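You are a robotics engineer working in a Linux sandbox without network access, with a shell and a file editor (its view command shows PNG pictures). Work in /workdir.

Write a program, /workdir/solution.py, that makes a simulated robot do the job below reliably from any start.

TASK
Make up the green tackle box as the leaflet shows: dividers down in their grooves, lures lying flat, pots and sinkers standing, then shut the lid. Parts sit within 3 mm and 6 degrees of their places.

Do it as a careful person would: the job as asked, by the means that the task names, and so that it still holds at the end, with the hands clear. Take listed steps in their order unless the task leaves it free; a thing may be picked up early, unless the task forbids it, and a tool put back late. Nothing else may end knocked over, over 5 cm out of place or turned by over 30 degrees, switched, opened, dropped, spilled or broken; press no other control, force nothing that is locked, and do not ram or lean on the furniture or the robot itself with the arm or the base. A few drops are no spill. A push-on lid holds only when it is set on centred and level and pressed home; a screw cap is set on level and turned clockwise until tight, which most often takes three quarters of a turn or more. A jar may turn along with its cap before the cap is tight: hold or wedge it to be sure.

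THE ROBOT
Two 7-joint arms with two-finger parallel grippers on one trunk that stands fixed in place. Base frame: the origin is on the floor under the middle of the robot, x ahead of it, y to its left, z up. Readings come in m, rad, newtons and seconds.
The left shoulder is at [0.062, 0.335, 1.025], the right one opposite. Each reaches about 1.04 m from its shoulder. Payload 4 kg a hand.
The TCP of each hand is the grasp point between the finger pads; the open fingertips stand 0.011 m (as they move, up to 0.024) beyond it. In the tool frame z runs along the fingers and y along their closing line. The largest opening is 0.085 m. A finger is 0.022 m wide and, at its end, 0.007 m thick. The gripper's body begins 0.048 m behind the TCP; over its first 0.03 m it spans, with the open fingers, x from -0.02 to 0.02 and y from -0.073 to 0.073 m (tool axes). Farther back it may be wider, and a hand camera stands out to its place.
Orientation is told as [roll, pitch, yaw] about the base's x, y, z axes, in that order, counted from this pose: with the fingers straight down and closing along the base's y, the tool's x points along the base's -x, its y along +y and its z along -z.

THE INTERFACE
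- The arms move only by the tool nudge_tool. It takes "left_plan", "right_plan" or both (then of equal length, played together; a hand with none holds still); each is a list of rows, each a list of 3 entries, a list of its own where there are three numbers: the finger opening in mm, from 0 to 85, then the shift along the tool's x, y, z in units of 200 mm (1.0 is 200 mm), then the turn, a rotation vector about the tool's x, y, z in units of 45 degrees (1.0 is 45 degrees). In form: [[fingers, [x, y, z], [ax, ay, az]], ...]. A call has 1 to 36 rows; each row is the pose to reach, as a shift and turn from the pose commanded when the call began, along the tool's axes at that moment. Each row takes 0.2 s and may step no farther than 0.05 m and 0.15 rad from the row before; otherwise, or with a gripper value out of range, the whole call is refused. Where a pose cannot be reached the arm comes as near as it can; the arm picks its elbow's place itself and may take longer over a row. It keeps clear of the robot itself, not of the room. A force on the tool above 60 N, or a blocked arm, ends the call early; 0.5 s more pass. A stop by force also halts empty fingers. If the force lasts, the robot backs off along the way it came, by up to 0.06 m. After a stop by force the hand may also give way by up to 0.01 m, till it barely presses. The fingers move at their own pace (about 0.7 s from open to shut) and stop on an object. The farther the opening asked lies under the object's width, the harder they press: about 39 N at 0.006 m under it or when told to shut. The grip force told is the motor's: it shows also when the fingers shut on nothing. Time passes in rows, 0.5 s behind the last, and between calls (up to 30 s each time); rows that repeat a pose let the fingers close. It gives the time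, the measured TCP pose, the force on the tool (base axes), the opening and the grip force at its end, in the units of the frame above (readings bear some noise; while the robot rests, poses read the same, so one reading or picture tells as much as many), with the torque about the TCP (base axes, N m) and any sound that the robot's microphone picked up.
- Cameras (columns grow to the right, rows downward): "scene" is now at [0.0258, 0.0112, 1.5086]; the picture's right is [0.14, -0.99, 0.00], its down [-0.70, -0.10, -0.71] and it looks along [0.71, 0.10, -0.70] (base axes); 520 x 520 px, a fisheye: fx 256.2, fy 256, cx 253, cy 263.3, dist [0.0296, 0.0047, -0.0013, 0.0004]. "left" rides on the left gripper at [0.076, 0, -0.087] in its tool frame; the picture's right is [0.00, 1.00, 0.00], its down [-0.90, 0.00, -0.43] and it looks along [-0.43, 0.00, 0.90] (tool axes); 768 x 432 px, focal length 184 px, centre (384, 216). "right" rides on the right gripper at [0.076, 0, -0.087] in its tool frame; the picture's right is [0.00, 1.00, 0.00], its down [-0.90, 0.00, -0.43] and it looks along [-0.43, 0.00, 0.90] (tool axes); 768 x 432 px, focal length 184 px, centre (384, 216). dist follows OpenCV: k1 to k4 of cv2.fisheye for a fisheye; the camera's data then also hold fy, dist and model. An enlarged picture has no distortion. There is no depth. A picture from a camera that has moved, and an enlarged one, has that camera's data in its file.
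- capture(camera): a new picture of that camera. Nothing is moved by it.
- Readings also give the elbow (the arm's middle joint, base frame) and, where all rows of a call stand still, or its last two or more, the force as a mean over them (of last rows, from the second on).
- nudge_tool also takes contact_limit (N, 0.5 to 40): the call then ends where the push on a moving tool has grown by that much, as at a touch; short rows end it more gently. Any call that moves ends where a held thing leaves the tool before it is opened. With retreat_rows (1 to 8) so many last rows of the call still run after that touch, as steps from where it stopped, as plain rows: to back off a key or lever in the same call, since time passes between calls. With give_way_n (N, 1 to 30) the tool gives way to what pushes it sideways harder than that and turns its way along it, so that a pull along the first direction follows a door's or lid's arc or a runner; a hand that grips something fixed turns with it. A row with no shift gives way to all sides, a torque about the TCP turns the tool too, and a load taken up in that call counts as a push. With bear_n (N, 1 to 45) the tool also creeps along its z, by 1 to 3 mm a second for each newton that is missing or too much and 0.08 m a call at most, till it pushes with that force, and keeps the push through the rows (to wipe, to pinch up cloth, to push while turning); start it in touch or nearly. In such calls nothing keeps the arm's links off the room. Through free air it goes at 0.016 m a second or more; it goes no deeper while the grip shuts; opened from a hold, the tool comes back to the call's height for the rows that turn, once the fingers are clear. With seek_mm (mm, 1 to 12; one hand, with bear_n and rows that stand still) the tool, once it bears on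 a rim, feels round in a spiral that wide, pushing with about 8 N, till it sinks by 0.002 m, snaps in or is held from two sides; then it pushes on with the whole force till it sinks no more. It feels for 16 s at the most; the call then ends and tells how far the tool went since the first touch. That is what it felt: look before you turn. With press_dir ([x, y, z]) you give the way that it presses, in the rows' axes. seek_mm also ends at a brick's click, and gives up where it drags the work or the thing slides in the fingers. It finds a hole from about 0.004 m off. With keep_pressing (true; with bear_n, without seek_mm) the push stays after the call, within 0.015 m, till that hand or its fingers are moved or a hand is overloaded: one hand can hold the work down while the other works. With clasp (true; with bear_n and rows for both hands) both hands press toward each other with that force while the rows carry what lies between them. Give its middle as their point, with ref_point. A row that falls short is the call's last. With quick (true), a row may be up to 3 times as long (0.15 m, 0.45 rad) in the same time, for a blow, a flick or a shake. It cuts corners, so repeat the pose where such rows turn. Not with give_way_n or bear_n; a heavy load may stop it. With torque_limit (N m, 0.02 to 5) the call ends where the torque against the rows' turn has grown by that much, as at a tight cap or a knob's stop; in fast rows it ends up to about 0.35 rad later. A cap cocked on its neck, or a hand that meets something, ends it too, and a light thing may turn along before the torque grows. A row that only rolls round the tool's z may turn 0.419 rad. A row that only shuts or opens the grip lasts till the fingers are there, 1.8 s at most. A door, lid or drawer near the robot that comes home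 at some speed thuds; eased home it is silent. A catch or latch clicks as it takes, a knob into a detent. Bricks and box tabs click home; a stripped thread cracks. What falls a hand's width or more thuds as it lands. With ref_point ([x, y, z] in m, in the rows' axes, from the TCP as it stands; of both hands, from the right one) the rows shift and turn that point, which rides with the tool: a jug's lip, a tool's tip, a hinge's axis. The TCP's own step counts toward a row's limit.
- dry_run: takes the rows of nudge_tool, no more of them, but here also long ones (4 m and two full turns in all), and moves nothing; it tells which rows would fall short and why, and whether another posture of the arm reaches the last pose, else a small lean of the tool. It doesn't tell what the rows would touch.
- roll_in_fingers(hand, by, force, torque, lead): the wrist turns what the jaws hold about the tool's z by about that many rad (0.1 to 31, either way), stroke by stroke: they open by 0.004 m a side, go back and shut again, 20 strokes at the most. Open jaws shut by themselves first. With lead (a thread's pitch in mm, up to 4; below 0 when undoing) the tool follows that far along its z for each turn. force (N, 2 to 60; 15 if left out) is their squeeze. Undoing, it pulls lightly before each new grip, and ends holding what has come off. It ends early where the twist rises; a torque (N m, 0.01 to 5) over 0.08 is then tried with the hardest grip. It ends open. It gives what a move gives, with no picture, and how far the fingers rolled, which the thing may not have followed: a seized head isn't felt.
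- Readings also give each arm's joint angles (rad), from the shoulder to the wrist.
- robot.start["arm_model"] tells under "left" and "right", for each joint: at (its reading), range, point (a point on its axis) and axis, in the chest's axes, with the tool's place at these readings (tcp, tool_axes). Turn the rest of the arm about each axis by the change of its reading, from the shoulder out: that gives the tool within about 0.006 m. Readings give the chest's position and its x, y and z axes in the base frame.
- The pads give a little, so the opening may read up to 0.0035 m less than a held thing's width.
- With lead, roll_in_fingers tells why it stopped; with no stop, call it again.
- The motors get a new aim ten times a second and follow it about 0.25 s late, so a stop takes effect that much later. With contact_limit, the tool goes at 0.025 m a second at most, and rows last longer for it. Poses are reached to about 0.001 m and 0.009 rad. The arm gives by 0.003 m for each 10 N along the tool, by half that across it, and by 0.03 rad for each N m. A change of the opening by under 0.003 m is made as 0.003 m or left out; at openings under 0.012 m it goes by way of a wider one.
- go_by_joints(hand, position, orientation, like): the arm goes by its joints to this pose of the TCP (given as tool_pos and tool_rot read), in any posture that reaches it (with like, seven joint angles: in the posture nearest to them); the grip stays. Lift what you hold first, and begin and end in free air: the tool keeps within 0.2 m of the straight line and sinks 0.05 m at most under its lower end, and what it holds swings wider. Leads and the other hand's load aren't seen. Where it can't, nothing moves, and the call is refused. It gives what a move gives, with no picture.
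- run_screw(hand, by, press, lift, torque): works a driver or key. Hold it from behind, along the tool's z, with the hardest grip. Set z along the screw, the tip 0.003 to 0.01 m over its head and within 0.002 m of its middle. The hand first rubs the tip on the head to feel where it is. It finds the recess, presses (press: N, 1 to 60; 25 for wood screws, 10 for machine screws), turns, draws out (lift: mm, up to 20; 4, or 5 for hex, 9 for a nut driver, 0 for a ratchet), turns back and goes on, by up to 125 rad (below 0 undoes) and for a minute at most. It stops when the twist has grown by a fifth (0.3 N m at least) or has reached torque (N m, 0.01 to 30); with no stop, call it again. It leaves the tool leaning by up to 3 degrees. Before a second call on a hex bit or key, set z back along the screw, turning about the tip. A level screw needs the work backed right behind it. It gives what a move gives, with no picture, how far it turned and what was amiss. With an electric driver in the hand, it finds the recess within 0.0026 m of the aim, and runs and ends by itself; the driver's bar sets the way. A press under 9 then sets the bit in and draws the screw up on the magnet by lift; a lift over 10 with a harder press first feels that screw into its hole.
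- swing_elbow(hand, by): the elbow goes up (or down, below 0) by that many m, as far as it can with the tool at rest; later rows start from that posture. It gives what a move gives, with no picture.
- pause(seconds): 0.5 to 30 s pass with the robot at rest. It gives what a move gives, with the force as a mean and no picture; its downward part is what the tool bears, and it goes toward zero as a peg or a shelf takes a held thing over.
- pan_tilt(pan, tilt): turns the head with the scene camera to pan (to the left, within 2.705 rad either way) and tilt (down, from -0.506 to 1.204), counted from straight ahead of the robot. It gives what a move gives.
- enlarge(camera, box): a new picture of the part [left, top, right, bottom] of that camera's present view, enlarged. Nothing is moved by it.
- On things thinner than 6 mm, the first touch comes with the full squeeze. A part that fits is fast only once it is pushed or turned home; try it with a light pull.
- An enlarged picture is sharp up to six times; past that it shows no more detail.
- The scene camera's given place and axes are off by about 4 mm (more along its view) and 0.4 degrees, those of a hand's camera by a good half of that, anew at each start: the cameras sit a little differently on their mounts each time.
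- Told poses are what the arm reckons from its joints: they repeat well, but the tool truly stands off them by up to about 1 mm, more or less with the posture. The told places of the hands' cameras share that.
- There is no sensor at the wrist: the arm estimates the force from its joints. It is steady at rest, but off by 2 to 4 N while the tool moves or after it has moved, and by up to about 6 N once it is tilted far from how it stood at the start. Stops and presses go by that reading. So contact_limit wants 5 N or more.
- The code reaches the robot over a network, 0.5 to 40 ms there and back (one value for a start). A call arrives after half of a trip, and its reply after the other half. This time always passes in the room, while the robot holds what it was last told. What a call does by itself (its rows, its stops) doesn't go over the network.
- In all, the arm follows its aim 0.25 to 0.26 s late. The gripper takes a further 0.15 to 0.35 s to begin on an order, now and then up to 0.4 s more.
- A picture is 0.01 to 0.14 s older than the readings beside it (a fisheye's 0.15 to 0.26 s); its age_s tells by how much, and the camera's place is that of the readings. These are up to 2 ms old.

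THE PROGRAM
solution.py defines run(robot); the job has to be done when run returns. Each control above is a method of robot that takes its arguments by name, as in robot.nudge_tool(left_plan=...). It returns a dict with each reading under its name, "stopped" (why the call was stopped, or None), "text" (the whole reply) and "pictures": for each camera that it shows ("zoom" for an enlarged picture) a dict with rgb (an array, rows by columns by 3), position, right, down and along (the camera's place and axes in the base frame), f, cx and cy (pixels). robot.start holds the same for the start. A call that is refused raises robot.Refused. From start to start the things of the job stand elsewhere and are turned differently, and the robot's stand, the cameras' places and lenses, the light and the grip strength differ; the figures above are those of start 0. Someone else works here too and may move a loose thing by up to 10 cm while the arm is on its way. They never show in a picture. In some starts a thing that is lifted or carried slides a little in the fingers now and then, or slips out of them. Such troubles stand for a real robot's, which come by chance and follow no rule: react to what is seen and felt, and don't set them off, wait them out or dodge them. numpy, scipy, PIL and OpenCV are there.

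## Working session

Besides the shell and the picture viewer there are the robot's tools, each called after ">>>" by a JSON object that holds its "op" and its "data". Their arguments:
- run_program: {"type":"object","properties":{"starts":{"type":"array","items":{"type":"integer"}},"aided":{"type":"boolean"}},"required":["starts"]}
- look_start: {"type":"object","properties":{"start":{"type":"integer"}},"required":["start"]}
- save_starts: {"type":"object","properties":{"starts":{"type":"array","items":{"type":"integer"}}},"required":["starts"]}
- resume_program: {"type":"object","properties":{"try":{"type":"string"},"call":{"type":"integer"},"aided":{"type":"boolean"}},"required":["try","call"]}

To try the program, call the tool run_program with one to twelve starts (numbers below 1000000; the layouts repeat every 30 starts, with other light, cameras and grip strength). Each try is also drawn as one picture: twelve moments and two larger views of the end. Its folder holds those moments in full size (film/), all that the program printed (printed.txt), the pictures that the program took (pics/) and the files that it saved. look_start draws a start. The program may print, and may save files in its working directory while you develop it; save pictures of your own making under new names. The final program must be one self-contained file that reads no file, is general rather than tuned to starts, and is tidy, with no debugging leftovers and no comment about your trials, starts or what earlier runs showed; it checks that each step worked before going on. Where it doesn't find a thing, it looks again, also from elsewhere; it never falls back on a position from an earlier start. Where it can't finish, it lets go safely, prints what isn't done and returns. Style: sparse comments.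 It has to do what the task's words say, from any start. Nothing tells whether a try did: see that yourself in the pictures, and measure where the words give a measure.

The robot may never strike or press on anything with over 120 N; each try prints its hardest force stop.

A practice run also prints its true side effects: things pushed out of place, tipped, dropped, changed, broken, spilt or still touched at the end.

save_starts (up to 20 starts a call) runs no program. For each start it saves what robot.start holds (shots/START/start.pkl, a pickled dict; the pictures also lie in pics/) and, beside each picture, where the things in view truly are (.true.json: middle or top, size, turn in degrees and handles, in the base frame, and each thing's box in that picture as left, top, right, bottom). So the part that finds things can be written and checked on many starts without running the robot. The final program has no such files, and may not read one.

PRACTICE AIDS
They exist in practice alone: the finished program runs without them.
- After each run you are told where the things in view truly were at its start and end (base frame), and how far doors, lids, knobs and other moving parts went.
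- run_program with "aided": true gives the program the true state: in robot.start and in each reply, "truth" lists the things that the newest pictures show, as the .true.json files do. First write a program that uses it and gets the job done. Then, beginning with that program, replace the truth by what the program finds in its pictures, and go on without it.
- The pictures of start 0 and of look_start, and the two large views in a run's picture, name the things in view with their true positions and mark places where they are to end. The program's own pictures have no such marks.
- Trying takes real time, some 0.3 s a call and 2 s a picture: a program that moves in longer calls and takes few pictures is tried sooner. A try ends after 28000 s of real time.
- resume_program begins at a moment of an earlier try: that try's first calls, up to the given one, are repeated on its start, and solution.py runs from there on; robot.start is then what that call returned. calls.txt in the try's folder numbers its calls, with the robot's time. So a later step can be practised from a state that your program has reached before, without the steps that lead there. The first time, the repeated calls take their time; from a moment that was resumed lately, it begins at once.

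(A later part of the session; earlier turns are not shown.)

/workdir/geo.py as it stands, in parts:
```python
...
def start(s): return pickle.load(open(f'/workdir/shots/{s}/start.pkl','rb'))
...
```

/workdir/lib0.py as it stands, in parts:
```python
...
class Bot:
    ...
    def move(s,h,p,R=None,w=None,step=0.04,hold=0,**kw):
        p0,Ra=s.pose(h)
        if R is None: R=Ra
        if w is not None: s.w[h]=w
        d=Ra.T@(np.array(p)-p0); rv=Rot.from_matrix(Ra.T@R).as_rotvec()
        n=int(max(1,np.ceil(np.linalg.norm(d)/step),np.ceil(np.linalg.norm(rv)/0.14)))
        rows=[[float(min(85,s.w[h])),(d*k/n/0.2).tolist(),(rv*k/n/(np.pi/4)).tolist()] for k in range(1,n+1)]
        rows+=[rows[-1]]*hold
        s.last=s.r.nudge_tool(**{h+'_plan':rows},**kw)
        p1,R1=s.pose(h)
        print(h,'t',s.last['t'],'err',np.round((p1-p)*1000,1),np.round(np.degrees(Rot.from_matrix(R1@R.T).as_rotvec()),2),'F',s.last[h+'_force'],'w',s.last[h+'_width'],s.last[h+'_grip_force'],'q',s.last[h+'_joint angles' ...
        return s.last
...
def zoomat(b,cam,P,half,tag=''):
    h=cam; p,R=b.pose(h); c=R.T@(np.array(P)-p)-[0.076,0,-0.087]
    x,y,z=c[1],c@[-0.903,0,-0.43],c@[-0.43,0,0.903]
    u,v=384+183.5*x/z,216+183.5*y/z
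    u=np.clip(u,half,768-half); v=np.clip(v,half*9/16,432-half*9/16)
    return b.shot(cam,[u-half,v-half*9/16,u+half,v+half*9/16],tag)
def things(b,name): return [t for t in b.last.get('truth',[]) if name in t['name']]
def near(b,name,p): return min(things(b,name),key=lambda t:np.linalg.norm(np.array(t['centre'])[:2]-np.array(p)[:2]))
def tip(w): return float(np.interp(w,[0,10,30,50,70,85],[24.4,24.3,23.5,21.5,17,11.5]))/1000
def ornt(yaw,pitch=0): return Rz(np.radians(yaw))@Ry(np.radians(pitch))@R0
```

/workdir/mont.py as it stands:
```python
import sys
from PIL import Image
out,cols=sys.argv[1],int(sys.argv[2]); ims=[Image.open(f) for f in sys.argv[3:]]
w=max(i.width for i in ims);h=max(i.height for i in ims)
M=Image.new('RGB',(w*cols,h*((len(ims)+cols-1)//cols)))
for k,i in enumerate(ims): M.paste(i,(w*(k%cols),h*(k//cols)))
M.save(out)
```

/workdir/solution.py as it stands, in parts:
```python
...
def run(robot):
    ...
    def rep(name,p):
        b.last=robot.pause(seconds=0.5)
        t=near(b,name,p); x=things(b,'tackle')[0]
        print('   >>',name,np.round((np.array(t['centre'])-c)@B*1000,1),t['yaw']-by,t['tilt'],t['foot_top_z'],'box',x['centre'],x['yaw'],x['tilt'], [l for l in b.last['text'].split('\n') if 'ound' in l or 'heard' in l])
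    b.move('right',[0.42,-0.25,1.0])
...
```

View /workdir/v.png

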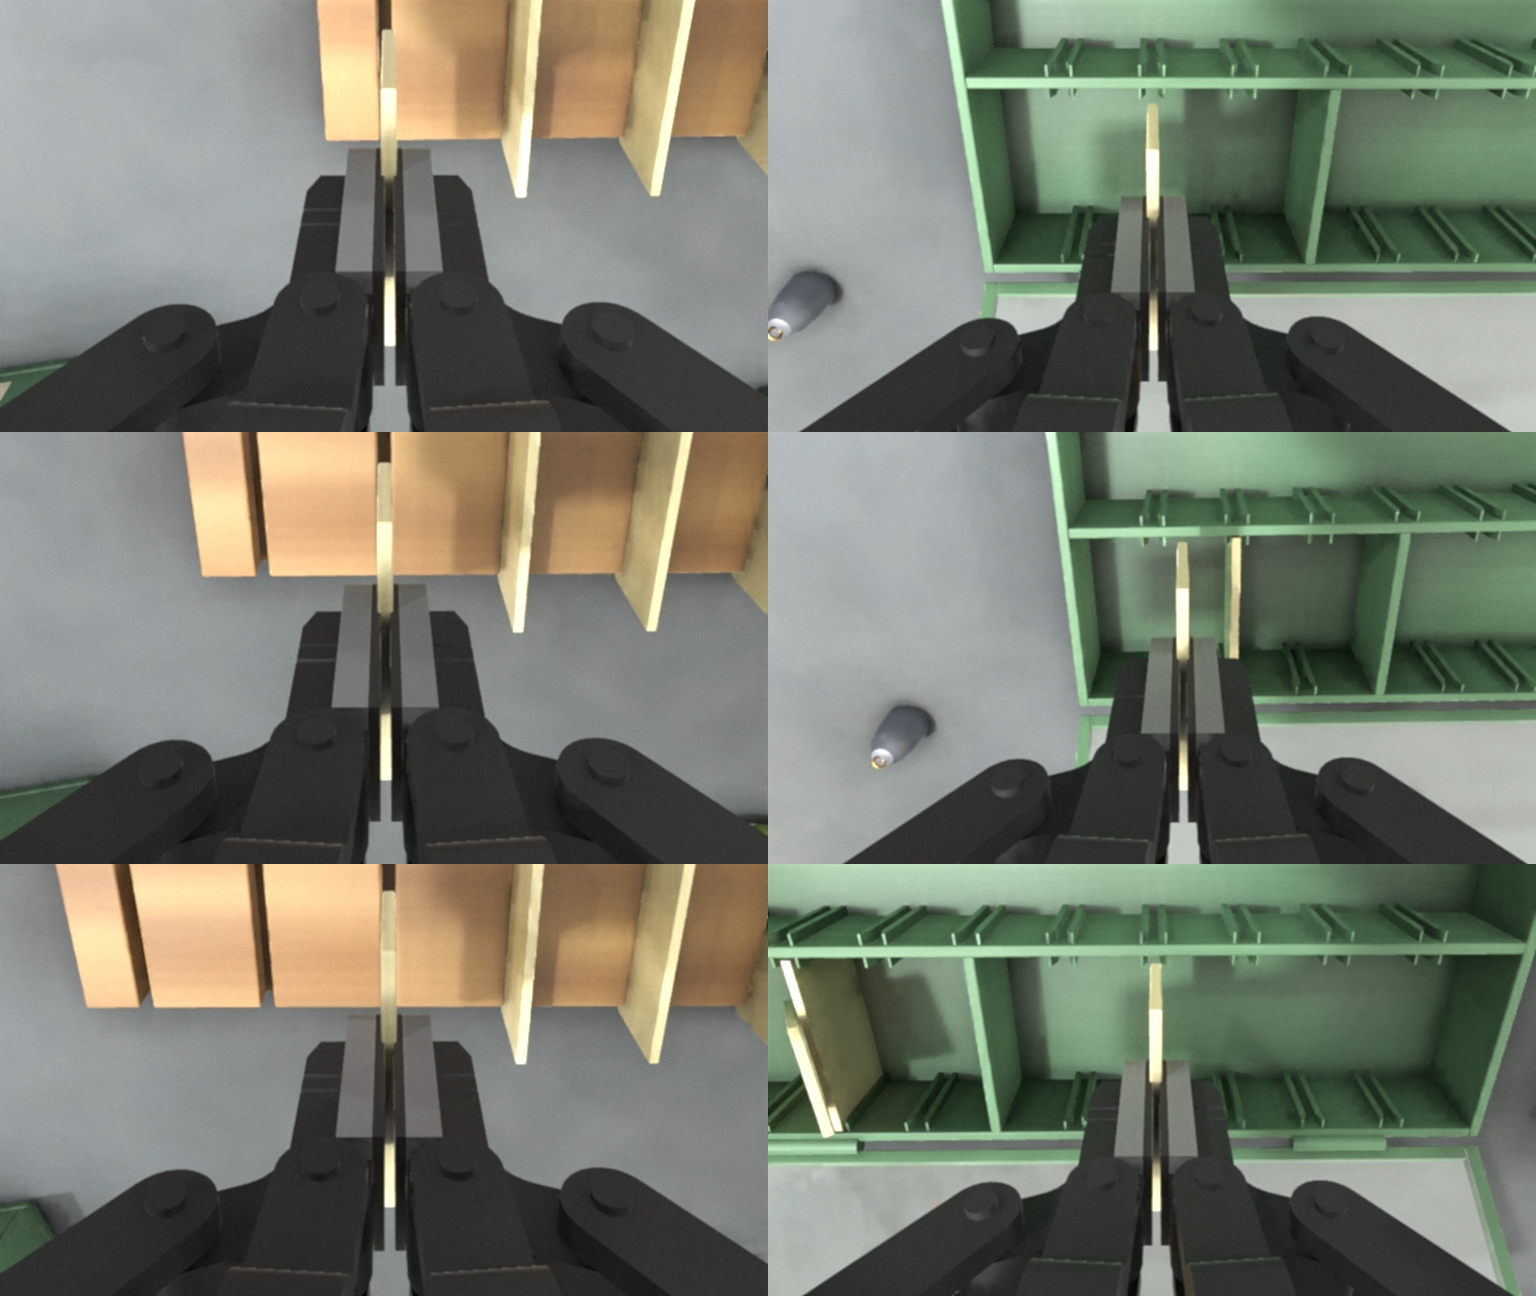

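```bash
cd /workdir
cat > lib1.py <<'E'
import numpy as np, pickle
from scipy.spatial.transform import Rotation as Rot
R0=np.diag([-1.,1,-1]); Z=np.array([0,0,1.])
def Rz(a): return Rot.from_euler('z',a).as_matrix()
def Ry(a): return Rot.from_euler('y',a).as_matrix()
def Rx(a): return Rot.from_euler('x',a).as_matrix()
def rodr(k,a):
    K=np.array([[0,-k[2],k[1]],[k[2],0,-k[0]],[-k[1],k[0],0]])
    return np.eye(3)+np.sin(a)[...,None,None]*K+(1-np.cos(a))[...,None,None]*(K@K)
class Kin:
    def __init__(s,start,h):
        m=start['arm_model'][h]; C=np.array(start['chest axes']).T; c=np.array(start['chest position'])
        s.at=np.array(m['at']); s.lim=np.array(m['range']); s.pt=np.array(m['point'])@C.T+c
        s.ax=np.array(m['axis'])@C.T; s.ax/=np.linalg.norm(s.ax,axis=1,keepdims=True)
        s.tcp=C@m['tcp']+c; s.R=C@np.array(m['tool_axes']).T
    def fk(s,q):
        q=np.atleast_2d(q); n=len(q); R=np.tile(np.eye(3),(n,1,1)); t=np.zeros((n,3)); P=[];A=[]
        for j in range(7):
            P.append(R@s.pt[j]+t); A.append(R@s.ax[j])
            R=R@rodr(s.ax[j],q[:,j]-s.at[j]); t=P[-1]-R@s.pt[j]
        return R@s.tcp+t,R@s.R,np.stack(P,1),np.stack(A,1)
    def ik(s,p,R,q3):
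        n=len(q3); p=np.broadcast_to(p,(n,3)); R=np.broadcast_to(R,(n,3,3))
        q=np.tile([0,.7,0,1.4,0,1.1,0.],(n,1)); q[:,2]=q3; d=p-0.3*R[:,:,2]-s.pt[1]
        q[:,0]=s.ax[0,2]*np.arctan2(d[:,1],d[:,0])+0.5*q3
        for _ in range(25):
            t,Rt,P,A=s.fk(q)
            e=np.hstack([p-t,0.3*np.cross(Rt[:,:,2],R[:,:,2])])
            z=Rt[:,None,:,2]
            J=np.concatenate([np.cross(A,t[:,None]-P),0.3*(A-z*(A*z).sum(-1,keepdims=True))],-1)[:,[0,1,3,4,5]]
            dq=np.linalg.solve(J@J.transpose(0,2,1)+1e-4*np.eye(5),J@e[...,None])[...,0]
            q[:,[0,1,3,4,5]]+=dq*np.minimum(1,0.4/(abs(dq).max(1,keepdims=True)+1e-9)); q[:,3]=np.maximum(q[:,3],0.1)
        q[:,6]=np.arctan2((np.cross(Rt[:,:,0],R[:,:,0])*A[:,6]).sum(1),(Rt[:,:,0]*R[:,:,0]).sum(1))
        return q,np.linalg.norm(e,axis=1)
class Bot:
    def __init__(s,robot):
        s.r=robot; s.last=robot.start; s.w={h:robot.start[h+'_width']*1000 for h in('left','right')}; s.log=[]; s.kin={h:Kin(robot.start,h) for h in('left','right')}; s.v=0
    def pose(s,h):
        return np.array(s.last[h+'_tool_pos']), Rot.from_euler('xyz',s.last[h+'_tool_rot']).as_matrix()@R0
    def say(s,h,p,R,tag):
        p1,R1=s.pose(h); e=p1-p
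        if s.v or s.last['stopped'] or abs(e).max()>0.002: print(tag,h,'t',s.last['t'],'err',np.round(e*1000,1),np.round(np.degrees(Rot.from_matrix(R1@R.T).as_rotvec()),1),'F',s.last[h+'_force'],'w',s.last[h+'_width'],s.last[h+'_grip_force'],str(s.last['stopped'])[:70])
    def move(s,h,p,R=None,w=None,step=0.04,hold=0,**kw):
        p0,Ra=s.pose(h)
        if R is None: R=Ra
        if w is not None: s.w[h]=w
        d=Ra.T@(np.array(p)-p0); rv=Rot.from_matrix(Ra.T@R).as_rotvec()
        n=int(max(1,np.ceil(np.linalg.norm(d)/step),np.ceil(np.linalg.norm(rv)/0.14)))
        rows=[[float(min(85,s.w[h])),(d*k/n/0.2).tolist(),(rv*k/n/(np.pi/4)).tolist()] for k in range(1,n+1)]
        rows+=[rows[-1]]*hold
        s.last=s.r.nudge_tool(**{h+'_plan':rows},**kw); s.say(h,p,R,'mv')
        return s.last
    def grip(s,h,w):
        s.w[h]=w; s.last=s.r.nudge_tool(**{h+'_plan':[[w,[0,0,0],[0,0,0]]]})
        return s.last[h+'_width']*1000,s.last[h+'_grip_force']
    def go(s,h,p,R):
        k=s.kin[h]; q3=np.arange(-0.9,0.91,0.15); q,e=k.ik(np.array(p),R,q3); P=k.fk(q)[2]
        cost=abs(q3)+20*np.maximum(0,abs(q[:,6])-2.8)+1e3*e+50*np.maximum(0,P[:,3,1]-0.42); q=q[cost.argmin()]
        s.last=s.r.go_by_joints(hand=h,position=list(map(float,p)),orientation=Rot.from_matrix(R@R0).as_euler('xyz').tolist(),like=q.tolist())
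        s.say(h,p,R,'go')
        if abs(q-s.last[h+'_joint angles']).max()>0.15: print('posture',q.round(2),s.last[h+'_joint angles'])
    def shot(s,cam,box=None,tag=''):
        r=s.r.capture(camera=cam) if box is None else s.r.enlarge(camera=cam,box=[int(b) for b in box])
        p=list(r['pictures'].values())[0]
        s.log.append(dict(p,cam=cam,tag=tag,box=box,tool={h:s.pose(h) for h in('left','right')},width={h:s.last[h+'_width'] for h in('left','right')},truth=r.get('truth')))
        return p
    def save(s): pickle.dump(s.log,open('log.pkl','wb'))
E
sed -n '/^def zoomat/,$p' lib0.py >> lib1.py
cat lib1.py > solution.py; cat >> solution.py <<'E'
def run(robot):
    b=Bot(robot); d=np.radians
    bx=things(b,'tackle')[0]; c=np.array(bx['centre']); c[2]=0.74; B=Rz(d(bx['yaw'])); by=bx['yaw']
    def rep(name,p,ref=None):
        t=near(b,name,p); x=things(b,'tackle')[0]
        print('   >>',name,np.round((np.array(t['centre'])-(c if ref is None else ref))@B*1000,1),t['yaw']-by,'tilt',t['tilt'],t['foot_top_z'],'box',x['centre'],x['yaw'],x['tilt'])
    h='right'; R=ornt(90)
    p=np.array([0.639,-0.117,0.753])
    b.go(h,p+Z*0.15,R)
    for zt,w,sq,drop in [(.007,16,9,.003),(.010,16,9,.008),(.013,15,13,.012),(.013,15,9,.016),(.016,14,12,.02),(.0235,3,0,.003)]:
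        t=near(b,'sinker',p); p=np.array(t['centre']); c0=p.copy(); p[2]=0.74+zt+tip(w)
        b.move(h,p+Z*0.03,R,w=w+12); b.move(h,p,R); print('grip',zt,sq,b.grip(h,sq)); b.move(h,p+Z*0.07,R); print('  up',b.last[h+'_width'],b.last[h+'_grip_force']); rep('sinker',p,c0)
        if zt==.010: zoomat(b,h,p+Z*0.05,64,'held')
        b.move(h,p+Z*drop,R); rep('sinker',p,c0); b.grip(h,w+5); b.move(h,p+Z*0.05,R); rep('sinker',p,c0)
    p=np.array([0.429,-0.109,0.753])
    b.move(h,b.pose(h)[0]+Z*0.05); b.go(h,p+Z*0.1,R)
    for zt,w,sq,drop in [(.016,28,22,.008),(.020,28,25,.005),(.012,28,25,.014)]:
        t=near(b,'red',p); p=np.array(t['centre']); c0=p.copy(); p[2]=0.74+zt+tip(w)
        b.move(h,p+Z*0.03,R,w=w+12); b.move(h,p,R); print('grip',zt,sq,b.grip(h,sq)); b.move(h,p+Z*0.07,R); print('  up',b.last[h+'_width'],b.last[h+'_grip_force']); rep('red',p,c0)
        if zt==.016: zoomat(b,h,p+Z*0.05,64,'held')
        b.move(h,p+Z*drop,R); rep('red',p,c0); b.grip(h,w+5); b.move(h,p+Z*0.05,R); rep('red',p,c0)
    # finger clearance in the front row
    b.move(h,b.pose(h)[0]+Z*0.05)
    R=ornt(by+180); q=c+B@[0.012,-0.0295,0.06+tip(30)]
    b.go(h,q,R)
    for x,w in [(0.012,26),(0.012,32),(0.012,36),(0.012,40),(0.0,26),(0.0,32)]:
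        q=c+B@[x,-0.0295,0.045+tip(w)]; b.move(h,q,R,w=w,hold=2); b.move(h,q-Z*0.006,R); b.move(h,q-Z*0.039,R,step=0.005,contact_limit=7)
        print('probe',x,w,'tip z',round(b.pose(h)[0][2]-0.74-tip(w),4)); b.move(h,q,R)
    rep('tackle',c)
    # lid: push from behind with shut fingers
    b.grip(h,0); b.move(h,q+Z*0.15); R=ornt(by+90+180)
    H=c+B@[0.0,0.0625,0.0345]
    def at(ang,r): return H+B@[0,-r*np.cos(d(ang)),r*np.sin(d(ang))]
    b.go('left',[0.45,0.35,1.1],ornt(20))
    R=ornt(by+180); b.go(h,at(125,0.123)+B@[0.05,0.025,0.06],R)
    b.move(h,at(125,0.123)+B@[0.05,0.025,0.0],R)
    b.move(h,at(125,0.10)+B@[0.05,0.035,0.024],R)
    for ang in (115,105,95,85,75,65,55,45,35,25,15):
        b.move(h,at(ang,0.10)+B@[0.05,0.012*np.sin(d(ang)),0.024],R,step=0.01); print(ang,b.last[h+'_force'],[k for k in b.last if 'sound' in k or 'heard' in k]); 
        if ang in(105,85,65,45,25): b.shot('scene',[195,205,295,305],'lid')
    print(b.last['text'])
    b.move(h,c+B@[0,-0.05,0.08],R); b.shot('scene',[195,205,295,305],'lid')
    b.v=1
    r=b.move(h,c+B@[0,-0.05,0.05],R,step=0.003,contact_limit=25); print(r['text']); print(b.pose(h)[0][2]-0.74-tip(0))
    b.move(h,c+B@[0,-0.05,0.12],R); b.shot('scene',[195,205,295,305],'lid'); rep('tackle',c)
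    b.save()
E
```

```text
(no output)
```

>>> {"op": "run_program", "data": {"starts": [14], "aided": true}}

```text
start 14: the program crashed; ended at 135 s after 98 calls; force stops 0; side effects: none; picture: runs/008_start14/film.png
truly, at the start (base frame, m): green tackle box middle [0.54, 0.082, 0.757], turned -88.0 degrees; box divider middle [0.409, 0.446, 0.761], turned -100.0 degrees; box divider middle [0.403, 0.412, 0.761], turned -100.0 degrees; box divider middle [0.397, 0.379, 0.761], turned -100.0 degrees; box divider middle [0.392, 0.345, 0.761], turned -100.0 degrees; box divider middle [0.386, 0.312, 0.761], turned -100.0 degrees; box divider middle [0.38, 0.278, 0.761], turned -100.0 degrees; green minnow lure middle [0.547, 0.412, 0.748], turned -94.0 degrees; white popper lure middle [0.582, 0.277, 0.748], turned -40.0 degrees; orange crank lure middle [0.644, 0.449, 0.748], turned 114.0 degrees; yellow shot pot middle [0.681, 0.084, 0.753], turned -87.0 degrees; blue swivel pot middle [0.358, -0.085, 0.753], turned 47.0 degrees; red bead pot middle [0.429, -0.109, 0.753], turned 65.0 degrees; bell sinker middle [0.344, -0.221, 0.753], turned -138.0 degrees; bell sinker middle [0.431, 0.112, 0.753], turned 139.0 degrees; bell sinker middle [0.639, -0.117, 0.753], turned -139.0 degrees
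truly, at the end (base frame, m): green tackle box middle [0.54, 0.082, 0.757], turned -88.0 degrees; box divider middle [0.409, 0.446, 0.761], turned -100.0 degrees; box divider middle [0.403, 0.412, 0.761], turned -100.0 degrees; box divider middle [0.397, 0.379, 0.761], turned -100.0 degrees; box divider middle [0.392, 0.345, 0.761], turned -100.0 degrees; box divider middle [0.386, 0.312, 0.761], turned -100.0 degrees; box divider middle [0.38, 0.278, 0.761], turned -100.0 degrees; green minnow lure middle [0.547, 0.412, 0.748], turned -94.0 degrees; white popper lure middle [0.582, 0.277, 0.748], turned -40.0 degrees; orange crank lure middle [0.644, 0.449, 0.748], turned 114.0 degrees; yellow shot pot middle [0.681, 0.084, 0.753], turned -87.0 degrees; blue swivel pot middle [0.358, -0.085, 0.753], turned 47.0 degrees; red bead pot middle [0.429, -0.102, 0.753], turned 61.0 degrees; bell sinker middle [0.344, -0.221, 0.753], turned -138.0 degrees; bell sinker middle [0.431, 0.112, 0.753], turned 139.0 degrees; bell sinker middle [0.647, -0.118, 0.753], turned -147.0 degrees
.082, 0.757] -88.0 0
   >> red [-1.  0.  4.] 152.0 tilt 0 [0.744, 0.77] box [0.54, 0.082, 0.757] -88.0 0
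   >> red [-1.  0.  0.] 152.0 tilt 0 [0.74, 0.766] box [0.54, 0.082, 0.757] -88.0 0
grip 0.012 25 (28.0, 18.6)
  up 0.028 18.2
   >> red [ 1. -0. 71.] 151.0 tilt 0 [0.811, 0.837] box [0.54, 0.082, 0.757] -88.0 0
   >> red [ 0.  0. 13.] 151.0 tilt 1 [0.753, 0.779] box [0.54, 0.082, 0.757] -88.0 0
   >> red [ 5.  -1.2  0. ] 149.0 tilt 0 [0.74, 0.766] box [0.54, 0.082, 0.757] -88.0 0
probe 0.012 26 tip z 0.0055
mv right t 98.5 err [-0.   0.5 21.4] [ 0.  -0.3 -0.2] F [-0.8, 0.9, 1.6] w 0.0316 0.2 stopped in row 5 (right hand): the force on the tool changed by as muc
probe 0.012 32 tip z 0.0274
mv right t 102.6 err [-0.6  0.  21.5] [ 0.  -0.1 -0.2] F [-1.5, 0.4, 2.4] w 0.0356 0.0 stopped in row 5 (right hand): the force on the tool changed by as muc
probe 0.012 36 tip z 0.0275
mv right t 106.7 err [-0.3 -0.3 26.4] [ 0.  -0.2 -0.2] F [-2.1, -0.4, 0.7] w 0.0395 0.5 stopped in row 4 (right hand): the force on the tool changed by as muc
probe 0.012 40 tip z 0.0324
mv right t 110.8 err [ 0.4 -0.2 20.5] [ 0.   0.  -0.3] F [-2.9, 0.4, -0.1] w 0.0255 0.1 stopped in row 5 (right hand): the force on the tool changed by as muc
probe 0.0 26 tip z 0.0265
mv right t 114.9 err [-0.5 -0.2 20.9] [0.  0.  0.2] F [-2.7, -1.1, 0.8] w 0.0316 0.1 stopped in row 5 (right hand): the force on the tool changed by as muc
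probe 0.0 32 tip z 0.0269
   >> tackle [ 0.  0. 17.] 0.0 tilt 0 [0.74, 0.774] box [0.54, 0.082, 0.757] -88.0 0
Traceback (most recent call last):
  File "solution.py", line 112, in run
    R=ornt(by+180); b.go(h,at(125,0.123)+B@[0.05,0.025,0.06],R)
                    ~~~~^^^^^^^^^^^^^^^^^^^^^^^^^^^^^^^^^^^^^^^
  File "solution.py", line 59, in go
    s.last=s.r.go_by_joints(hand=h,position=list(map(float,p)),orientation=Rot.from_matrix(R@R0).as_euler('xyz').tolist(),like=q.tolist())
           ~~~~~~~~~~~~~~~~^^^^^^^^^^^^^^^^^^^^^^^^^^^^^^^^^^^^^^^^^^^^^^^^^^^^^^^^^^^^^^^^^^^^^^^^^^^^^^^^^^^^^^^^^^^^^^^^^^^^^^^^^^^^^^^
Refused: it found no way there; nothing moved
```

```bash
cd /workdir; R=$(ls -d runs/* | tail -1); grep -v -E '^(left_|right_|chest|head|t:|right joints)' $R/printed.txt | sed 's/box \[0.54, 0.082, 0.757\] -88.0 0//' | cut -c1-200; cd $R/pics;  python3 /workdir/mont.py /workdir/v.png 3 $(ls *zoom.png)
```

```text
grip 0.007 9 (16.5, 19.3)
  up 0.0165 19.0
   >> sinker [ 0.  1. 70.] -51.0 tilt 0 [0.81, 0.837] 
   >> sinker [0. 1. 3.] -51.0 tilt 0 [0.742, 0.77] 
   >> sinker [1. 1. 0.] -53.0 tilt 0 [0.74, 0.767] 
grip 0.01 9 (15.100000000000001, 17.2)
  up 0.0151 17.0
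   >> sinker [ 0.  0. 71.] -53.0 tilt 1 [0.81, 0.838] 
   >> sinker [-1.  1.  8.] -53.0 tilt 0 [0.748, 0.775] 
   >> sinker [4.1 2.9 0. ] -57.0 tilt 0 [0.74, 0.767] 
grip 0.013 13 (14.0, 1.8)
  up 0.014 1.8
   >> sinker [ 0.  0. 70.] -57.0 tilt 0 [0.809, 0.836] 
   >> sinker [-1.  1. 13.] -57.0 tilt 0 [0.752, 0.78] 
mv right t 36.6 err [ 0.1 -0.4 -2. ] [ 0.2 -0.1  0.1] F [0.0, 0.6, 1.7] w 0.0196 0.2 None
   >> sinker [2.1 1.9 0. ] -60.0 tilt 0 [0.74, 0.767] 
grip 0.013 9 (14.3, 18.1)
  up 0.0143 18.4
   >> sinker [-1.  1. 72.] -60.0 tilt 0 [0.811, 0.838] 
   >> sinker [-1.  1. 18.] -60.0 tilt 0 [0.758, 0.785] 
   >> sinker [-6.   1.2  0. ] -58.0 tilt 0 [0.74, 0.767] 
grip 0.016 12 (12.9, 0.6)
  up 0.0123 0.0
   >> sinker [0. 0. 0.] -59.0 tilt 0 [0.74, 0.767] 
   >> sinker [0. 0. 0.] -59.0 tilt 0 [0.74, 0.767] 
   >> sinker [0. 0. 0.] -59.0 tilt 0 [0.74, 0.767] 
grip 0.0235 0 (0.0, 19.0)
mv right t 57.4 err [-0.7 -0.2 -4.2] [-0.   0.1  0. ] F [-0.6, -1.3, 1.1] w 0.0 20.8 stopped in row 2 (right hand): the held thing left the tool; the comma
  up 0.0 20.8
   >> sinker [0. 1. 0.] -59.0 tilt 0 [0.74, 0.767] 
   >> sinker [0. 1. 0.] -59.0 tilt 0 [0.74, 0.767] 
   >> sinker [0. 1. 0.] -59.0 tilt 0 [0.74, 0.767] 
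grip 0.016 22 (28.0, 17.4)
  up 0.028 17.0
   >> red [-1.  0. 70.] 153.0 tilt 0 [0.81, 0.836] 
   >> red [-1.  1.  7.] 153.0 tilt 0 [0.747, 0.773] 
   >> red [-11.    1.4   0. ] 152.0 tilt 0 [0.74, 0.766] 
grip 0.02 25 (28.0, 19.0)
  up 0.028 18.6
   >> red [ 0.  1. 70.] 152.0 tilt 0 [0.81, 0.836] 
   >> red [-1.  0.  4.] 152.0 tilt 0 [0.744, 0.77] 
   >> red [-1.  0.  0.] 152.0 tilt 0 [0.74, 0.766] 
grip 0.012 25 (28.0, 18.6)
  up 0.028 18.2
   >> red [ 1. -0. 71.] 151.0 tilt 0 [0.811, 0.837] 
   >> red [ 0.  0. 13.] 151.0 tilt 1 [0.753, 0.779] 
   >> red [ 5.  -1.2  0. ] 149.0 tilt 0 [0.74, 0.766] 
probe 0.012 26 tip z 0.0055
mv right t 98.5 err [-0.   0.5 21.4] [ 0.  -0.3 -0.2] F [-0.8, 0.9, 1.6] w 0.0316 0.2 stopped in row 5 (right hand): the force on the tool changed by as muc
probe 0.012 32 tip z 0.0274
mv right t 102.6 err [-0.6  0.  21.5] [ 0.  -0.1 -0.2] F [-1.5, 0.4, 2.4] w 0.0356 0.0 stopped in row 5 (right hand): the force on the tool changed by as muc
probe 0.012 36 tip z 0.0275
mv right t 106.7 err [-0.3 -0.3 26.4] [ 0.  -0.2 -0.2] F [-2.1, -0.4, 0.7] w 0.0395 0.5 stopped in row 4 (right hand): the force on the tool changed by as muc
probe 0.012 40 tip z 0.0324
mv right t 110.8 err [ 0.4 -0.2 20.5] [ 0.   0.  -0.3] F [-2.9, 0.4, -0.1] w 0.0255 0.1 stopped in row 5 (right hand): the force on the tool changed by as muc
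probe 0.0 26 tip z 0.0265
mv right t 114.9 err [-0.5 -0.2 20.9] [0.  0.  0.2] F [-2.7, -1.1, 0.8] w 0.0316 0.1 stopped in row 5 (right hand): the force on the tool changed by as muc
probe 0.0 32 tip z 0.0269
   >> tackle [ 0.  0. 17.] 0.0 tilt 0 [0.74, 0.774] 
Traceback (most recent call last):
  File "solution.py", line 112, in run
    R=ornt(by+180); b.go(h,at(125,0.123)+B@[0.05,0.025,0.06],R)
                    ~~~~^^^^^^^^^^^^^^^^^^^^^^^^^^^^^^^^^^^^^^^
  File "solution.py", line 59, in go
    s.last=s.r.go_by_joints(hand=h,position=list(map(float,p)),orientation=Rot.from_matrix(R@R0).as_euler('xyz').tolist(),like=q.tolist())
           ~~~~~~~~~~~~~~~~^^^^^^^^^^^^^^^^^^^^^^^^^^^^^^^^^^^^^^^^^^^^^^^^^^^^^^^^^^^^^^^^^^^^^^^^^^^^^^^^^^^^^^^^^^^^^^^^^^^^^^^^^^^^^^^
Refused: it found no way there; nothing moved
```

```bash
cd /workdir
cat lib1.py > solution.py; cat >> solution.py <<'E'
def run(robot):
    b=Bot(robot); d=np.radians
    h='right'
    p0=np.array([0.554,-0.334,0.753])
    for name,p0,tests in [('sinker',np.array([0.554,-0.334,0.753]),[(0,.013,14,9,20,.016)]*4+[(0,.013,14,9,30,.016)]*3+[(0,.013,14,12,16,.016)]*4+[(45,.012,14,9,20,.007)]*4+[(0,.013,14,9,20,.004)]*3),
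                       ('red',np.array([0.474,-0.301,0.753]),[(0,.021,28,24,33,.003)]*3+[(0,.018,28,24,33,.006)]*3+[(0,.018,28,24,29,.006)]*3)]:
        b.go(h,p0+Z*0.12,ornt(90)); p=p0
        for pitch,zt,w,sq,op,drop in tests:
            R=ornt(90,pitch)
            t=near(b,name,p); c0=np.array(t['centre']); p=c0.copy(); p[2]=0.74+zt
            p=p-R@[0.011*np.sign(R[2,0]*-1)*(pitch!=0),0,tip(w)]
            b.move(h,p+Z*0.03,R,w=w+12); b.move(h,p,R); g=b.grip(h,sq); b.move(h,p+Z*0.03,R); b.move(h,p+Z*drop,R)
            def st():
                t=near(b,name,c0); return f"{np.round((np.array(t['centre'])-c0)@Rz(d(90))*1000).astype(int)} tilt {t['tilt']} yaw {t['yaw']}"
            s1=st(); t0=b.last['t']; b.grip(h,op); s2=st(); t1=b.last['t']; b.move(h,p+Z*0.05,R); s3=st()
            print(name,pitch,zt,sq,op,drop,np.round(g,1),'|',s1,'|',s2,round(t1-t0,1),'|',s3); p=np.array(near(b,name,c0)['centre'])
        b.move(h,b.pose(h)[0]+Z*0.05)
E
```

```text
(no output)
```

>>> {"op": "run_program", "data": {"starts": [9], "aided": true}}

```text
start 9: the program ran to its end; ended at 204 s after 193 calls; force stops 0; side effects: none; picture: runs/009_start9/film.png
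truly, at the start (base frame, m): green tackle box middle [0.575, 0.03, 0.757], turned -90.0 degrees; box divider middle [0.408, 0.437, 0.761], turned -80.0 degrees; box divider middle [0.414, 0.403, 0.761], turned -80.0 degrees; box divider middle [0.42, 0.37, 0.761], turned -80.0 degrees; box divider middle [0.426, 0.336, 0.761], turned -80.0 degrees; box divider middle [0.432, 0.303, 0.761], turned -80.0 degrees; box divider middle [0.438, 0.269, 0.761], turned -80.0 degrees; green minnow lure middle [0.576, 0.495, 0.748], turned 66.0 degrees; white popper lure middle [0.541, 0.401, 0.748], turned 142.0 degrees; orange crank lure middle [0.635, 0.229, 0.748], turned -82.0 degrees; yellow shot pot middle [0.462, 0.045, 0.753], turned 35.0 degrees; blue swivel pot middle [0.503, -0.162, 0.753], turned 29.0 degrees; red bead pot middle [0.474, -0.301, 0.753], turned -140.0 degrees; bell sinker middle [0.46, -0.022, 0.753], turned 89.0 degrees; bell sinker middle [0.575, -0.155, 0.753], turned 149.0 degrees; bell sinker middle [0.554, -0.334, 0.753], turned 72.0 degrees
truly, at the end (base frame, m): green tackle box middle [0.575, 0.03, 0.757], turned -90.0 degrees; box divider middle [0.408, 0.437, 0.761], turned -80.0 degrees; box divider middle [0.414, 0.403, 0.761], turned -80.0 degrees; box divider middle [0.42, 0.37, 0.761], turned -80.0 degrees; box divider middle [0.426, 0.336, 0.761], turned -80.0 degrees; box divider middle [0.432, 0.303, 0.761], turned -80.0 degrees; box divider middle [0.438, 0.269, 0.761], turned -80.0 degrees; green minnow lure middle [0.576, 0.495, 0.748], turned 66.0 degrees; white popper lure middle [0.541, 0.401, 0.748], turned 142.0 degrees; orange crank lure middle [0.635, 0.229, 0.748], turned -82.0 degrees; yellow shot pot middle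 [0.462, 0.045, 0.753], turned 35.0 degrees; blue swivel pot middle [0.503, -0.162, 0.753], turned 29.0 degrees; red bead pot middle [0.486, -0.299, 0.753], turned -146.0 degrees; bell sinker middle [0.46, -0.022, 0.753], turned 89.0 degrees; bell sinker middle [0.575, -0.155, 0.753], turned 149.0 degrees; bell sinker middle [0.419, -0.356, 0.747], turned 88.0 degrees
1.1 | [0 0 1] tilt 90 yaw 104.0
mv right t 107.7 err [-1.4 -1.4 -2.2] [ 0.2 -0.  -0.2] F [1.1, -1.3, -1.7] w 0.0092 0.0 stopped in row 1 (right hand): the held thing left the tool; the comma
sinker 45 0.012 9 20 0.007 [6.  5.4] | [-4  7 -1] tilt 101 yaw 106.0 | [-4  7 -1] tilt 101 yaw 106.0 1.1 | [-4  7 -1] tilt 101 yaw 106.0
sinker 45 0.012 9 20 0.007 [4.8 0. ] | [-9  8  0] tilt 101 yaw 97.0 | [-9  8  0] tilt 101 yaw 97.0 1.1 | [-9  8  0] tilt 101 yaw 97.0
mv right t 121.8 err [-0.9 -0.7 -2.9] [-0.3 -0.2 -0.2] F [-1.0, -0.2, -0.3] w 0.0095 0.1 stopped in row 1 (right hand): the held thing left the tool; the comma
sinker 0 0.013 9 20 0.004 [4.1 2.1] | [1 9 0] tilt 101 yaw 88.0 | [1 9 0] tilt 101 yaw 88.0 1.1 | [1 9 0] tilt 101 yaw 88.0
mv right t 128.6 err [-1.6 -0.2 -2.6] [ 0.2 -0.  -0.1] F [0.0, -0.4, -0.5] w 0.0092 0.1 stopped in row 1 (right hand): the held thing left the tool; the comma
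sinker 0 0.013 9 20 0.004 [5.6 4.1] | [0 4 1] tilt 92 yaw 90.0 | [0 5 0] tilt 101 yaw 88.0 0.9 | [0 5 0] tilt 101 yaw 88.0
mv right t 135.1 err [-1.8 -0.6 -2.1] [ 0.2 -0.1 -0.2] F [-0.8, -0.3, -0.7] w 0.0095 0.0 stopped in row 1 (right hand): the held thing left the tool; the comma
sinker 0 0.013 9 20 0.004 [5.6 3.4] | [0 8 0] tilt 101 yaw 88.0 | [0 8 0] tilt 101 yaw 88.0 1.1 | [0 8 0] tilt 101 yaw 88.0
red 0 0.021 24 33 0.003 [28.1 18.6] | [ 0 -1  2] tilt 0 yaw -140.0 | [ 0 -1  0] tilt 0 yaw -140.0 1.4 | [ 0 -1  0] tilt 0 yaw -140.0
red 0 0.021 24 33 0.003 [27.5 18.1] | [ 0 -2  3] tilt 0 yaw -141.0 | [ 0 -4  0] tilt 0 yaw -142.0 1.1 | [ 0 -4  0] tilt 0 yaw -142.0
red 0 0.021 24 33 0.003 [27.5 17.9] | [ 0 -1  4] tilt 1 yaw -143.0 | [-1 -2  0] tilt 0 yaw -149.0 1.4 | [-1 -2  0] tilt 0 yaw -149.0
red 0 0.018 24 33 0.006 [27.5 17.9] | [1 0 6] tilt 0 yaw -148.0 | [ 1 -1  0] tilt 0 yaw -146.0 1.1 | [ 1 -1  0] tilt 0 yaw -146.0
red 0 0.018 24 33 0.006 [27.2 18.1] | [ 1 -1  6] tilt 0 yaw -146.0 | [1 1 0] tilt 0 yaw -146.0 1.4 | [1 1 0] tilt 0 yaw -146.0
red 0 0.018 24 33 0.006 [27.2 18. ] | [-1 -1  6] tilt 0 yaw -146.0 | [-1 -3  0] tilt 0 yaw -146.0 1.1 | [-1 -3  0] tilt 0 yaw -146.0
red 0 0.018 24 29 0.006 [27.5 17.7] | [-1 -1  6] tilt 0 yaw -147.0 | [ 3 -2  0] tilt 0 yaw -146.0 1.5 | [ 3 -2  0] tilt 0 yaw -146.0
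red 0 0.018 24 29 0.006 [27.2 18.5] | [-1  0  5] tilt 0 yaw -146.0 | [-1 -1  0] tilt 0 yaw -146.0 1.4 | [-1  1  0] tilt 0 yaw -146.0
red 0 0.018 24 29 0.006 [27.5 17.9] | [ 1 -1  5] tilt 0 yaw -146.0 | [ 0 -1  0] tilt 0 yaw -146.0 1.4 | [ 0 -1  0] tilt 0 yaw -146.0
```

```bash
cd /workdir; R=$(ls -d runs/* | tail -1); cat $R/printed.txt | cut -c1-200
```

```text
sinker 0 0.013 9 20 0.016 [14.5 21.9] | [ 0 -1 17] tilt 1 yaw 73.0 | [-2 27 -6] tilt 101 yaw 96.0 1.1 | [-2 27 -6] tilt 101 yaw 96.0
sinker 0 0.013 9 20 0.016 [12.1  0. ] | [1 5 0] tilt 101 yaw 92.0 | [1 5 0] tilt 101 yaw 92.0 1.2 | [1 5 0] tilt 101 yaw 92.0
sinker 0 0.013 9 20 0.016 [9.2 2.1] | [0 7 0] tilt 101 yaw 92.0 | [0 7 0] tilt 101 yaw 92.0 1.2 | [0 7 0] tilt 101 yaw 92.0
sinker 0 0.013 9 20 0.016 [8.3 0.1] | [0 6 0] tilt 101 yaw 92.0 | [0 6 0] tilt 101 yaw 92.0 1.2 | [0 6 0] tilt 101 yaw 92.0
sinker 0 0.013 9 30 0.016 [9.5 0. ] | [0 8 0] tilt 101 yaw 93.0 | [0 8 0] tilt 101 yaw 93.0 1.1 | [0 8 0] tilt 101 yaw 93.0
sinker 0 0.013 9 30 0.016 [8.8 0. ] | [0 6 0] tilt 101 yaw 92.0 | [0 6 0] tilt 101 yaw 92.0 1.1 | [0 6 0] tilt 101 yaw 92.0
mv right t 59.1 err [-1.3 -0.5 -3. ] [-0.2  0.3 -0.1] F [-0.1, -2.0, 0.5] w 0.0083 0.1 stopped in row 1 (right hand): the held thing left the tool; the comma
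sinker 0 0.013 9 30 0.016 [8.  4.1] | [0 6 0] tilt 101 yaw 92.0 | [0 6 0] tilt 101 yaw 92.0 1.1 | [0 6 0] tilt 101 yaw 92.0
sinker 0 0.013 12 16 0.016 [10.9  4.7] | [0 5 0] tilt 101 yaw 92.0 | [0 5 0] tilt 101 yaw 92.0 1.3 | [0 5 0] tilt 101 yaw 92.0
sinker 0 0.013 12 16 0.016 [12.8  1.6] | [-1  6  0] tilt 101 yaw 92.0 | [-1  6  0] tilt 101 yaw 92.0 1.2 | [-1  6  0] tilt 101 yaw 92.0
mv right t 79.5 err [-1.1  0.3 -1.5] [ 0.3  0.2 -0.1] F [0.7, -1.4, -0.7] w 0.0116 0.0 stopped in row 1 (right hand): the held thing left the tool; the comma
sinker 0 0.013 12 16 0.016 [8.3 3.4] | [1 7 0] tilt 101 yaw 92.0 | [1 7 0] tilt 101 yaw 92.0 1.2 | [1 7 0] tilt 101 yaw 92.0
sinker 0 0.013 12 16 0.016 [12.4  0.3] | [-1  6  0] tilt 101 yaw 93.0 | [-1  6  0] tilt 101 yaw 93.0 1.2 | [-1  6  0] tilt 101 yaw 93.0
sinker 45 0.012 9 20 0.007 [5.3 0. ] | [-8  9  0] tilt 101 yaw 105.0 | [-8  9  0] tilt 101 yaw 105.0 1.2 | [-8  9  0] tilt 101 yaw 105.0
mv right t 101.0 err [-0.8 -1.1 -2.6] [ 0.3 -0.  -0.2] F [0.2, -1.6, -1.0] w 0.0092 0.1 stopped in row 1 (right hand): the held thing left the tool; the comma
sinker 45 0.012 9 20 0.007 [9.2 7.9] | [0 0 1] tilt 90 yaw 104.0 | [0 0 1] tilt 90 yaw 104.0 1.1 | [0 0 1] tilt 90 yaw 104.0
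mv right t 107.7 err [-1.4 -1.4 -2.2] [ 0.2 -0.  -0.2] F [1.1, -1.3, -1.7] w 0.0092 0.0 stopped in row 1 (right hand): the held thing left the tool; the comma
sinker 45 0.012 9 20 0.007 [6.  5.4] | [-4  7 -1] tilt 101 yaw 106.0 | [-4  7 -1] tilt 101 yaw 106.0 1.1 | [-4  7 -1] tilt 101 yaw 106.0
sinker 45 0.012 9 20 0.007 [4.8 0. ] | [-9  8  0] tilt 101 yaw 97.0 | [-9  8  0] tilt 101 yaw 97.0 1.1 | [-9  8  0] tilt 101 yaw 97.0
mv right t 121.8 err [-0.9 -0.7 -2.9] [-0.3 -0.2 -0.2] F [-1.0, -0.2, -0.3] w 0.0095 0.1 stopped in row 1 (right hand): the held thing left the tool; the comma
sinker 0 0.013 9 20 0.004 [4.1 2.1] | [1 9 0] tilt 101 yaw 88.0 | [1 9 0] tilt 101 yaw 88.0 1.1 | [1 9 0] tilt 101 yaw 88.0
mv right t 128.6 err [-1.6 -0.2 -2.6] [ 0.2 -0.  -0.1] F [0.0, -0.4, -0.5] w 0.0092 0.1 stopped in row 1 (right hand): the held thing left the tool; the comma
sinker 0 0.013 9 20 0.004 [5.6 4.1] | [0 4 1] tilt 92 yaw 90.0 | [0 5 0] tilt 101 yaw 88.0 0.9 | [0 5 0] tilt 101 yaw 88.0
mv right t 135.1 err [-1.8 -0.6 -2.1] [ 0.2 -0.1 -0.2] F [-0.8, -0.3, -0.7] w 0.0095 0.0 stopped in row 1 (right hand): the held thing left the tool; the comma
sinker 0 0.013 9 20 0.004 [5.6 3.4] | [0 8 0] tilt 101 yaw 88.0 | [0 8 0] tilt 101 yaw 88.0 1.1 | [0 8 0] tilt 101 yaw 88.0
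red 0 0.021 24 33 0.003 [28.1 18.6] | [ 0 -1  2] tilt 0 yaw -140.0 | [ 0 -1  0] tilt 0 yaw -140.0 1.4 | [ 0 -1  0] tilt 0 yaw -140.0
red 0 0.021 24 33 0.003 [27.5 18.1] | [ 0 -2  3] tilt 0 yaw -141.0 | [ 0 -4  0] tilt 0 yaw -142.0 1.1 | [ 0 -4  0] tilt 0 yaw -142.0
red 0 0.021 24 33 0.003 [27.5 17.9] | [ 0 -1  4] tilt 1 yaw -143.0 | [-1 -2  0] tilt 0 yaw -149.0 1.4 | [-1 -2  0] tilt 0 yaw -149.0
red 0 0.018 24 33 0.006 [27.5 17.9] | [1 0 6] tilt 0 yaw -148.0 | [ 1 -1  0] tilt 0 yaw -146.0 1.1 | [ 1 -1  0] tilt 0 yaw -146.0
red 0 0.018 24 33 0.006 [27.2 18.1] | [ 1 -1  6] tilt 0 yaw -146.0 | [1 1 0] tilt 0 yaw -146.0 1.4 | [1 1 0] tilt 0 yaw -146.0
red 0 0.018 24 33 0.006 [27.2 18. ] | [-1 -1  6] tilt 0 yaw -146.0 | [-1 -3  0] tilt 0 yaw -146.0 1.1 | [-1 -3  0] tilt 0 yaw -146.0
red 0 0.018 24 29 0.006 [27.5 17.7] | [-1 -1  6] tilt 0 yaw -147.0 | [ 3 -2  0] tilt 0 yaw -146.0 1.5 | [ 3 -2  0] tilt 0 yaw -146.0
red 0 0.018 24 29 0.006 [27.2 18.5] | [-1  0  5] tilt 0 yaw -146.0 | [-1 -1  0] tilt 0 yaw -146.0 1.4 | [-1  1  0] tilt 0 yaw -146.0
red 0 0.018 24 29 0.006 [27.5 17.9] | [ 1 -1  5] tilt 0 yaw -146.0 | [ 0 -1  0] tilt 0 yaw -146.0 1.4 | [ 0 -1  0] tilt 0 yaw -146.0
```

```bash
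cd /workdir; cat lib1.py > solution.py; cat >> solution.py <<'E'
def run(robot):
    b=Bot(robot); d=np.radians
    bx=things(b,'tackle')[0]; c=np.array(bx['centre']); c[2]=0.74; B=Rz(d(bx['yaw'])); by=bx['yaw']
    def L(x,y,z): return c+B@[x,y,z]
    def st(name,p):
        t=near(b,name,p); x=things(b,'tackle')[0]
        return f"{np.round((np.array(t['centre'])-np.array(x['centre'])+[0,0,0.017])@B*1000).astype(int)} tilt {t['tilt']}"
    def settle(h,p,R):
        for _ in range(3):
            b.move(h,p,R)
            if np.linalg.norm((b.pose(h)[0]-p)[:2])<0.0004: break
    def put(h,x):
        q=L(x,-0.0295,0.034+0.0165+tip(3)); R=ornt(by-90)
        b.move(h,q+Z*0.012,R); settle(h,q+Z*0.003,R); b.move(h,q-Z*0.028,R,step=0.01); b.grip(h,10); b.move(h,q+Z*0.005,R)
    b.move('right',[0.42,-0.3,1.0]); h='left'
    D=sorted(things(b,'divider'),key=lambda t:t['centre'][1])
    for t,sx in zip(D,[-0.024,0,-0.096]):
        p=np.array(t['centre']); R=ornt(t['yaw']-90); p[2]=0.775-0.013+tip(3)
        b.go(h,p+Z*0.08,R); b.grip(h,16); b.move(h,p,R); b.grip(h,0); b.move(h,p+Z*0.07,R)
        b.go(h,L(sx,-0.0295,0.12),ornt(by-90)); put(h,sx); b.move(h,b.pose(h)[0]+Z*0.04)
    b.go(h,[0.4,0.33,1.1],ornt(160)); h='right'
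    R=ornt(by+180); b.go(h,L(0,-0.03,0.12),R); b.grip(h,18)
    for x0 in (-0.012,-0.1087):
      for dx in (-0.0012,-0.0008,-0.0004,0,0.0004,0.0008,0.0012):
        q=L(x0+dx,-0.0295,0.037+tip(18)); b.move(h,q+Z*0.005,R); settle(h,q,R); b.move(h,q-Z*0.02,R,step=0.005,contact_limit=7); e=(b.pose(h)[0]-c)@B
        b.move(h,q+Z*0.005,R); print('probe',x0,dx,'x',round(e[0]-x0,4),'tip z',round(e[2]-tip(18),4),st('divider',L(-0.024,-0.03,0)),st('divider',L(0,-0.03,0)))
    b.move(h,q+Z*0.04,R); p=np.array([0.46,-0.022,0.753])
    def pick(p,zt,sq,dx=0):
        p=np.array(near(b,'sinker',p)['centre'])+B@[dx,0,0]; z0=p[2]-0.0133; p[2]=z0+zt+tip(14)
        b.move(h,p+Z*0.04,R,w=23); b.move(h,p,R); g=b.grip(h,sq); b.move(h,p+Z*0.045,R); return g
    for k in range(12):
        sq=(9,11.5)[k%2]; op=(20,30,17)[k%3]
        g=pick(p,0.014,sq); q=L(-0.012,-0.0295,0.035+tip(14)); b.move(h,q+Z*0.025,R); settle(h,q,R); s1=st('sinker',q)
        b.grip(h,op); b.move(h,q+Z*0.03,R); print('drop',sq,op,np.round(g,1),s1,'->',st('sinker',q))
        if near(b,'sinker',q)['tilt']>5: break
        def shift(x0,x1):
            pp=L(x0,-0.0295,0.0335-0.013+tip(3)); RR=ornt(by-90)
            b.move(h,pp+Z*0.05,RR,w=6); settle(h,pp+Z*0.018,RR); b.move(h,pp+Z*0.007,RR); b.grip(h,0); b.move(h,pp+Z*0.052,RR)
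            q=L(x1,-0.0295,0.034+0.0235+tip(3)); b.move(h,q+Z*0.01,RR); settle(h,q+Z*0.003,RR); b.move(h,q-Z*0.028,RR,step=0.01); b.grip(h,8); b.move(h,q+Z*0.005,RR)
        shift(0,0.096)
        pick(q,0.008,9,0.005); p=L(0.06,-0.0295,0.004+0.008+tip(14)); b.move(h,p+Z*0.045,R); b.move(h,p,R); b.grip(h,22); b.move(h,p+Z*0.045,R)
        shift(0.096,0)
E
```

```text
(no output)
```

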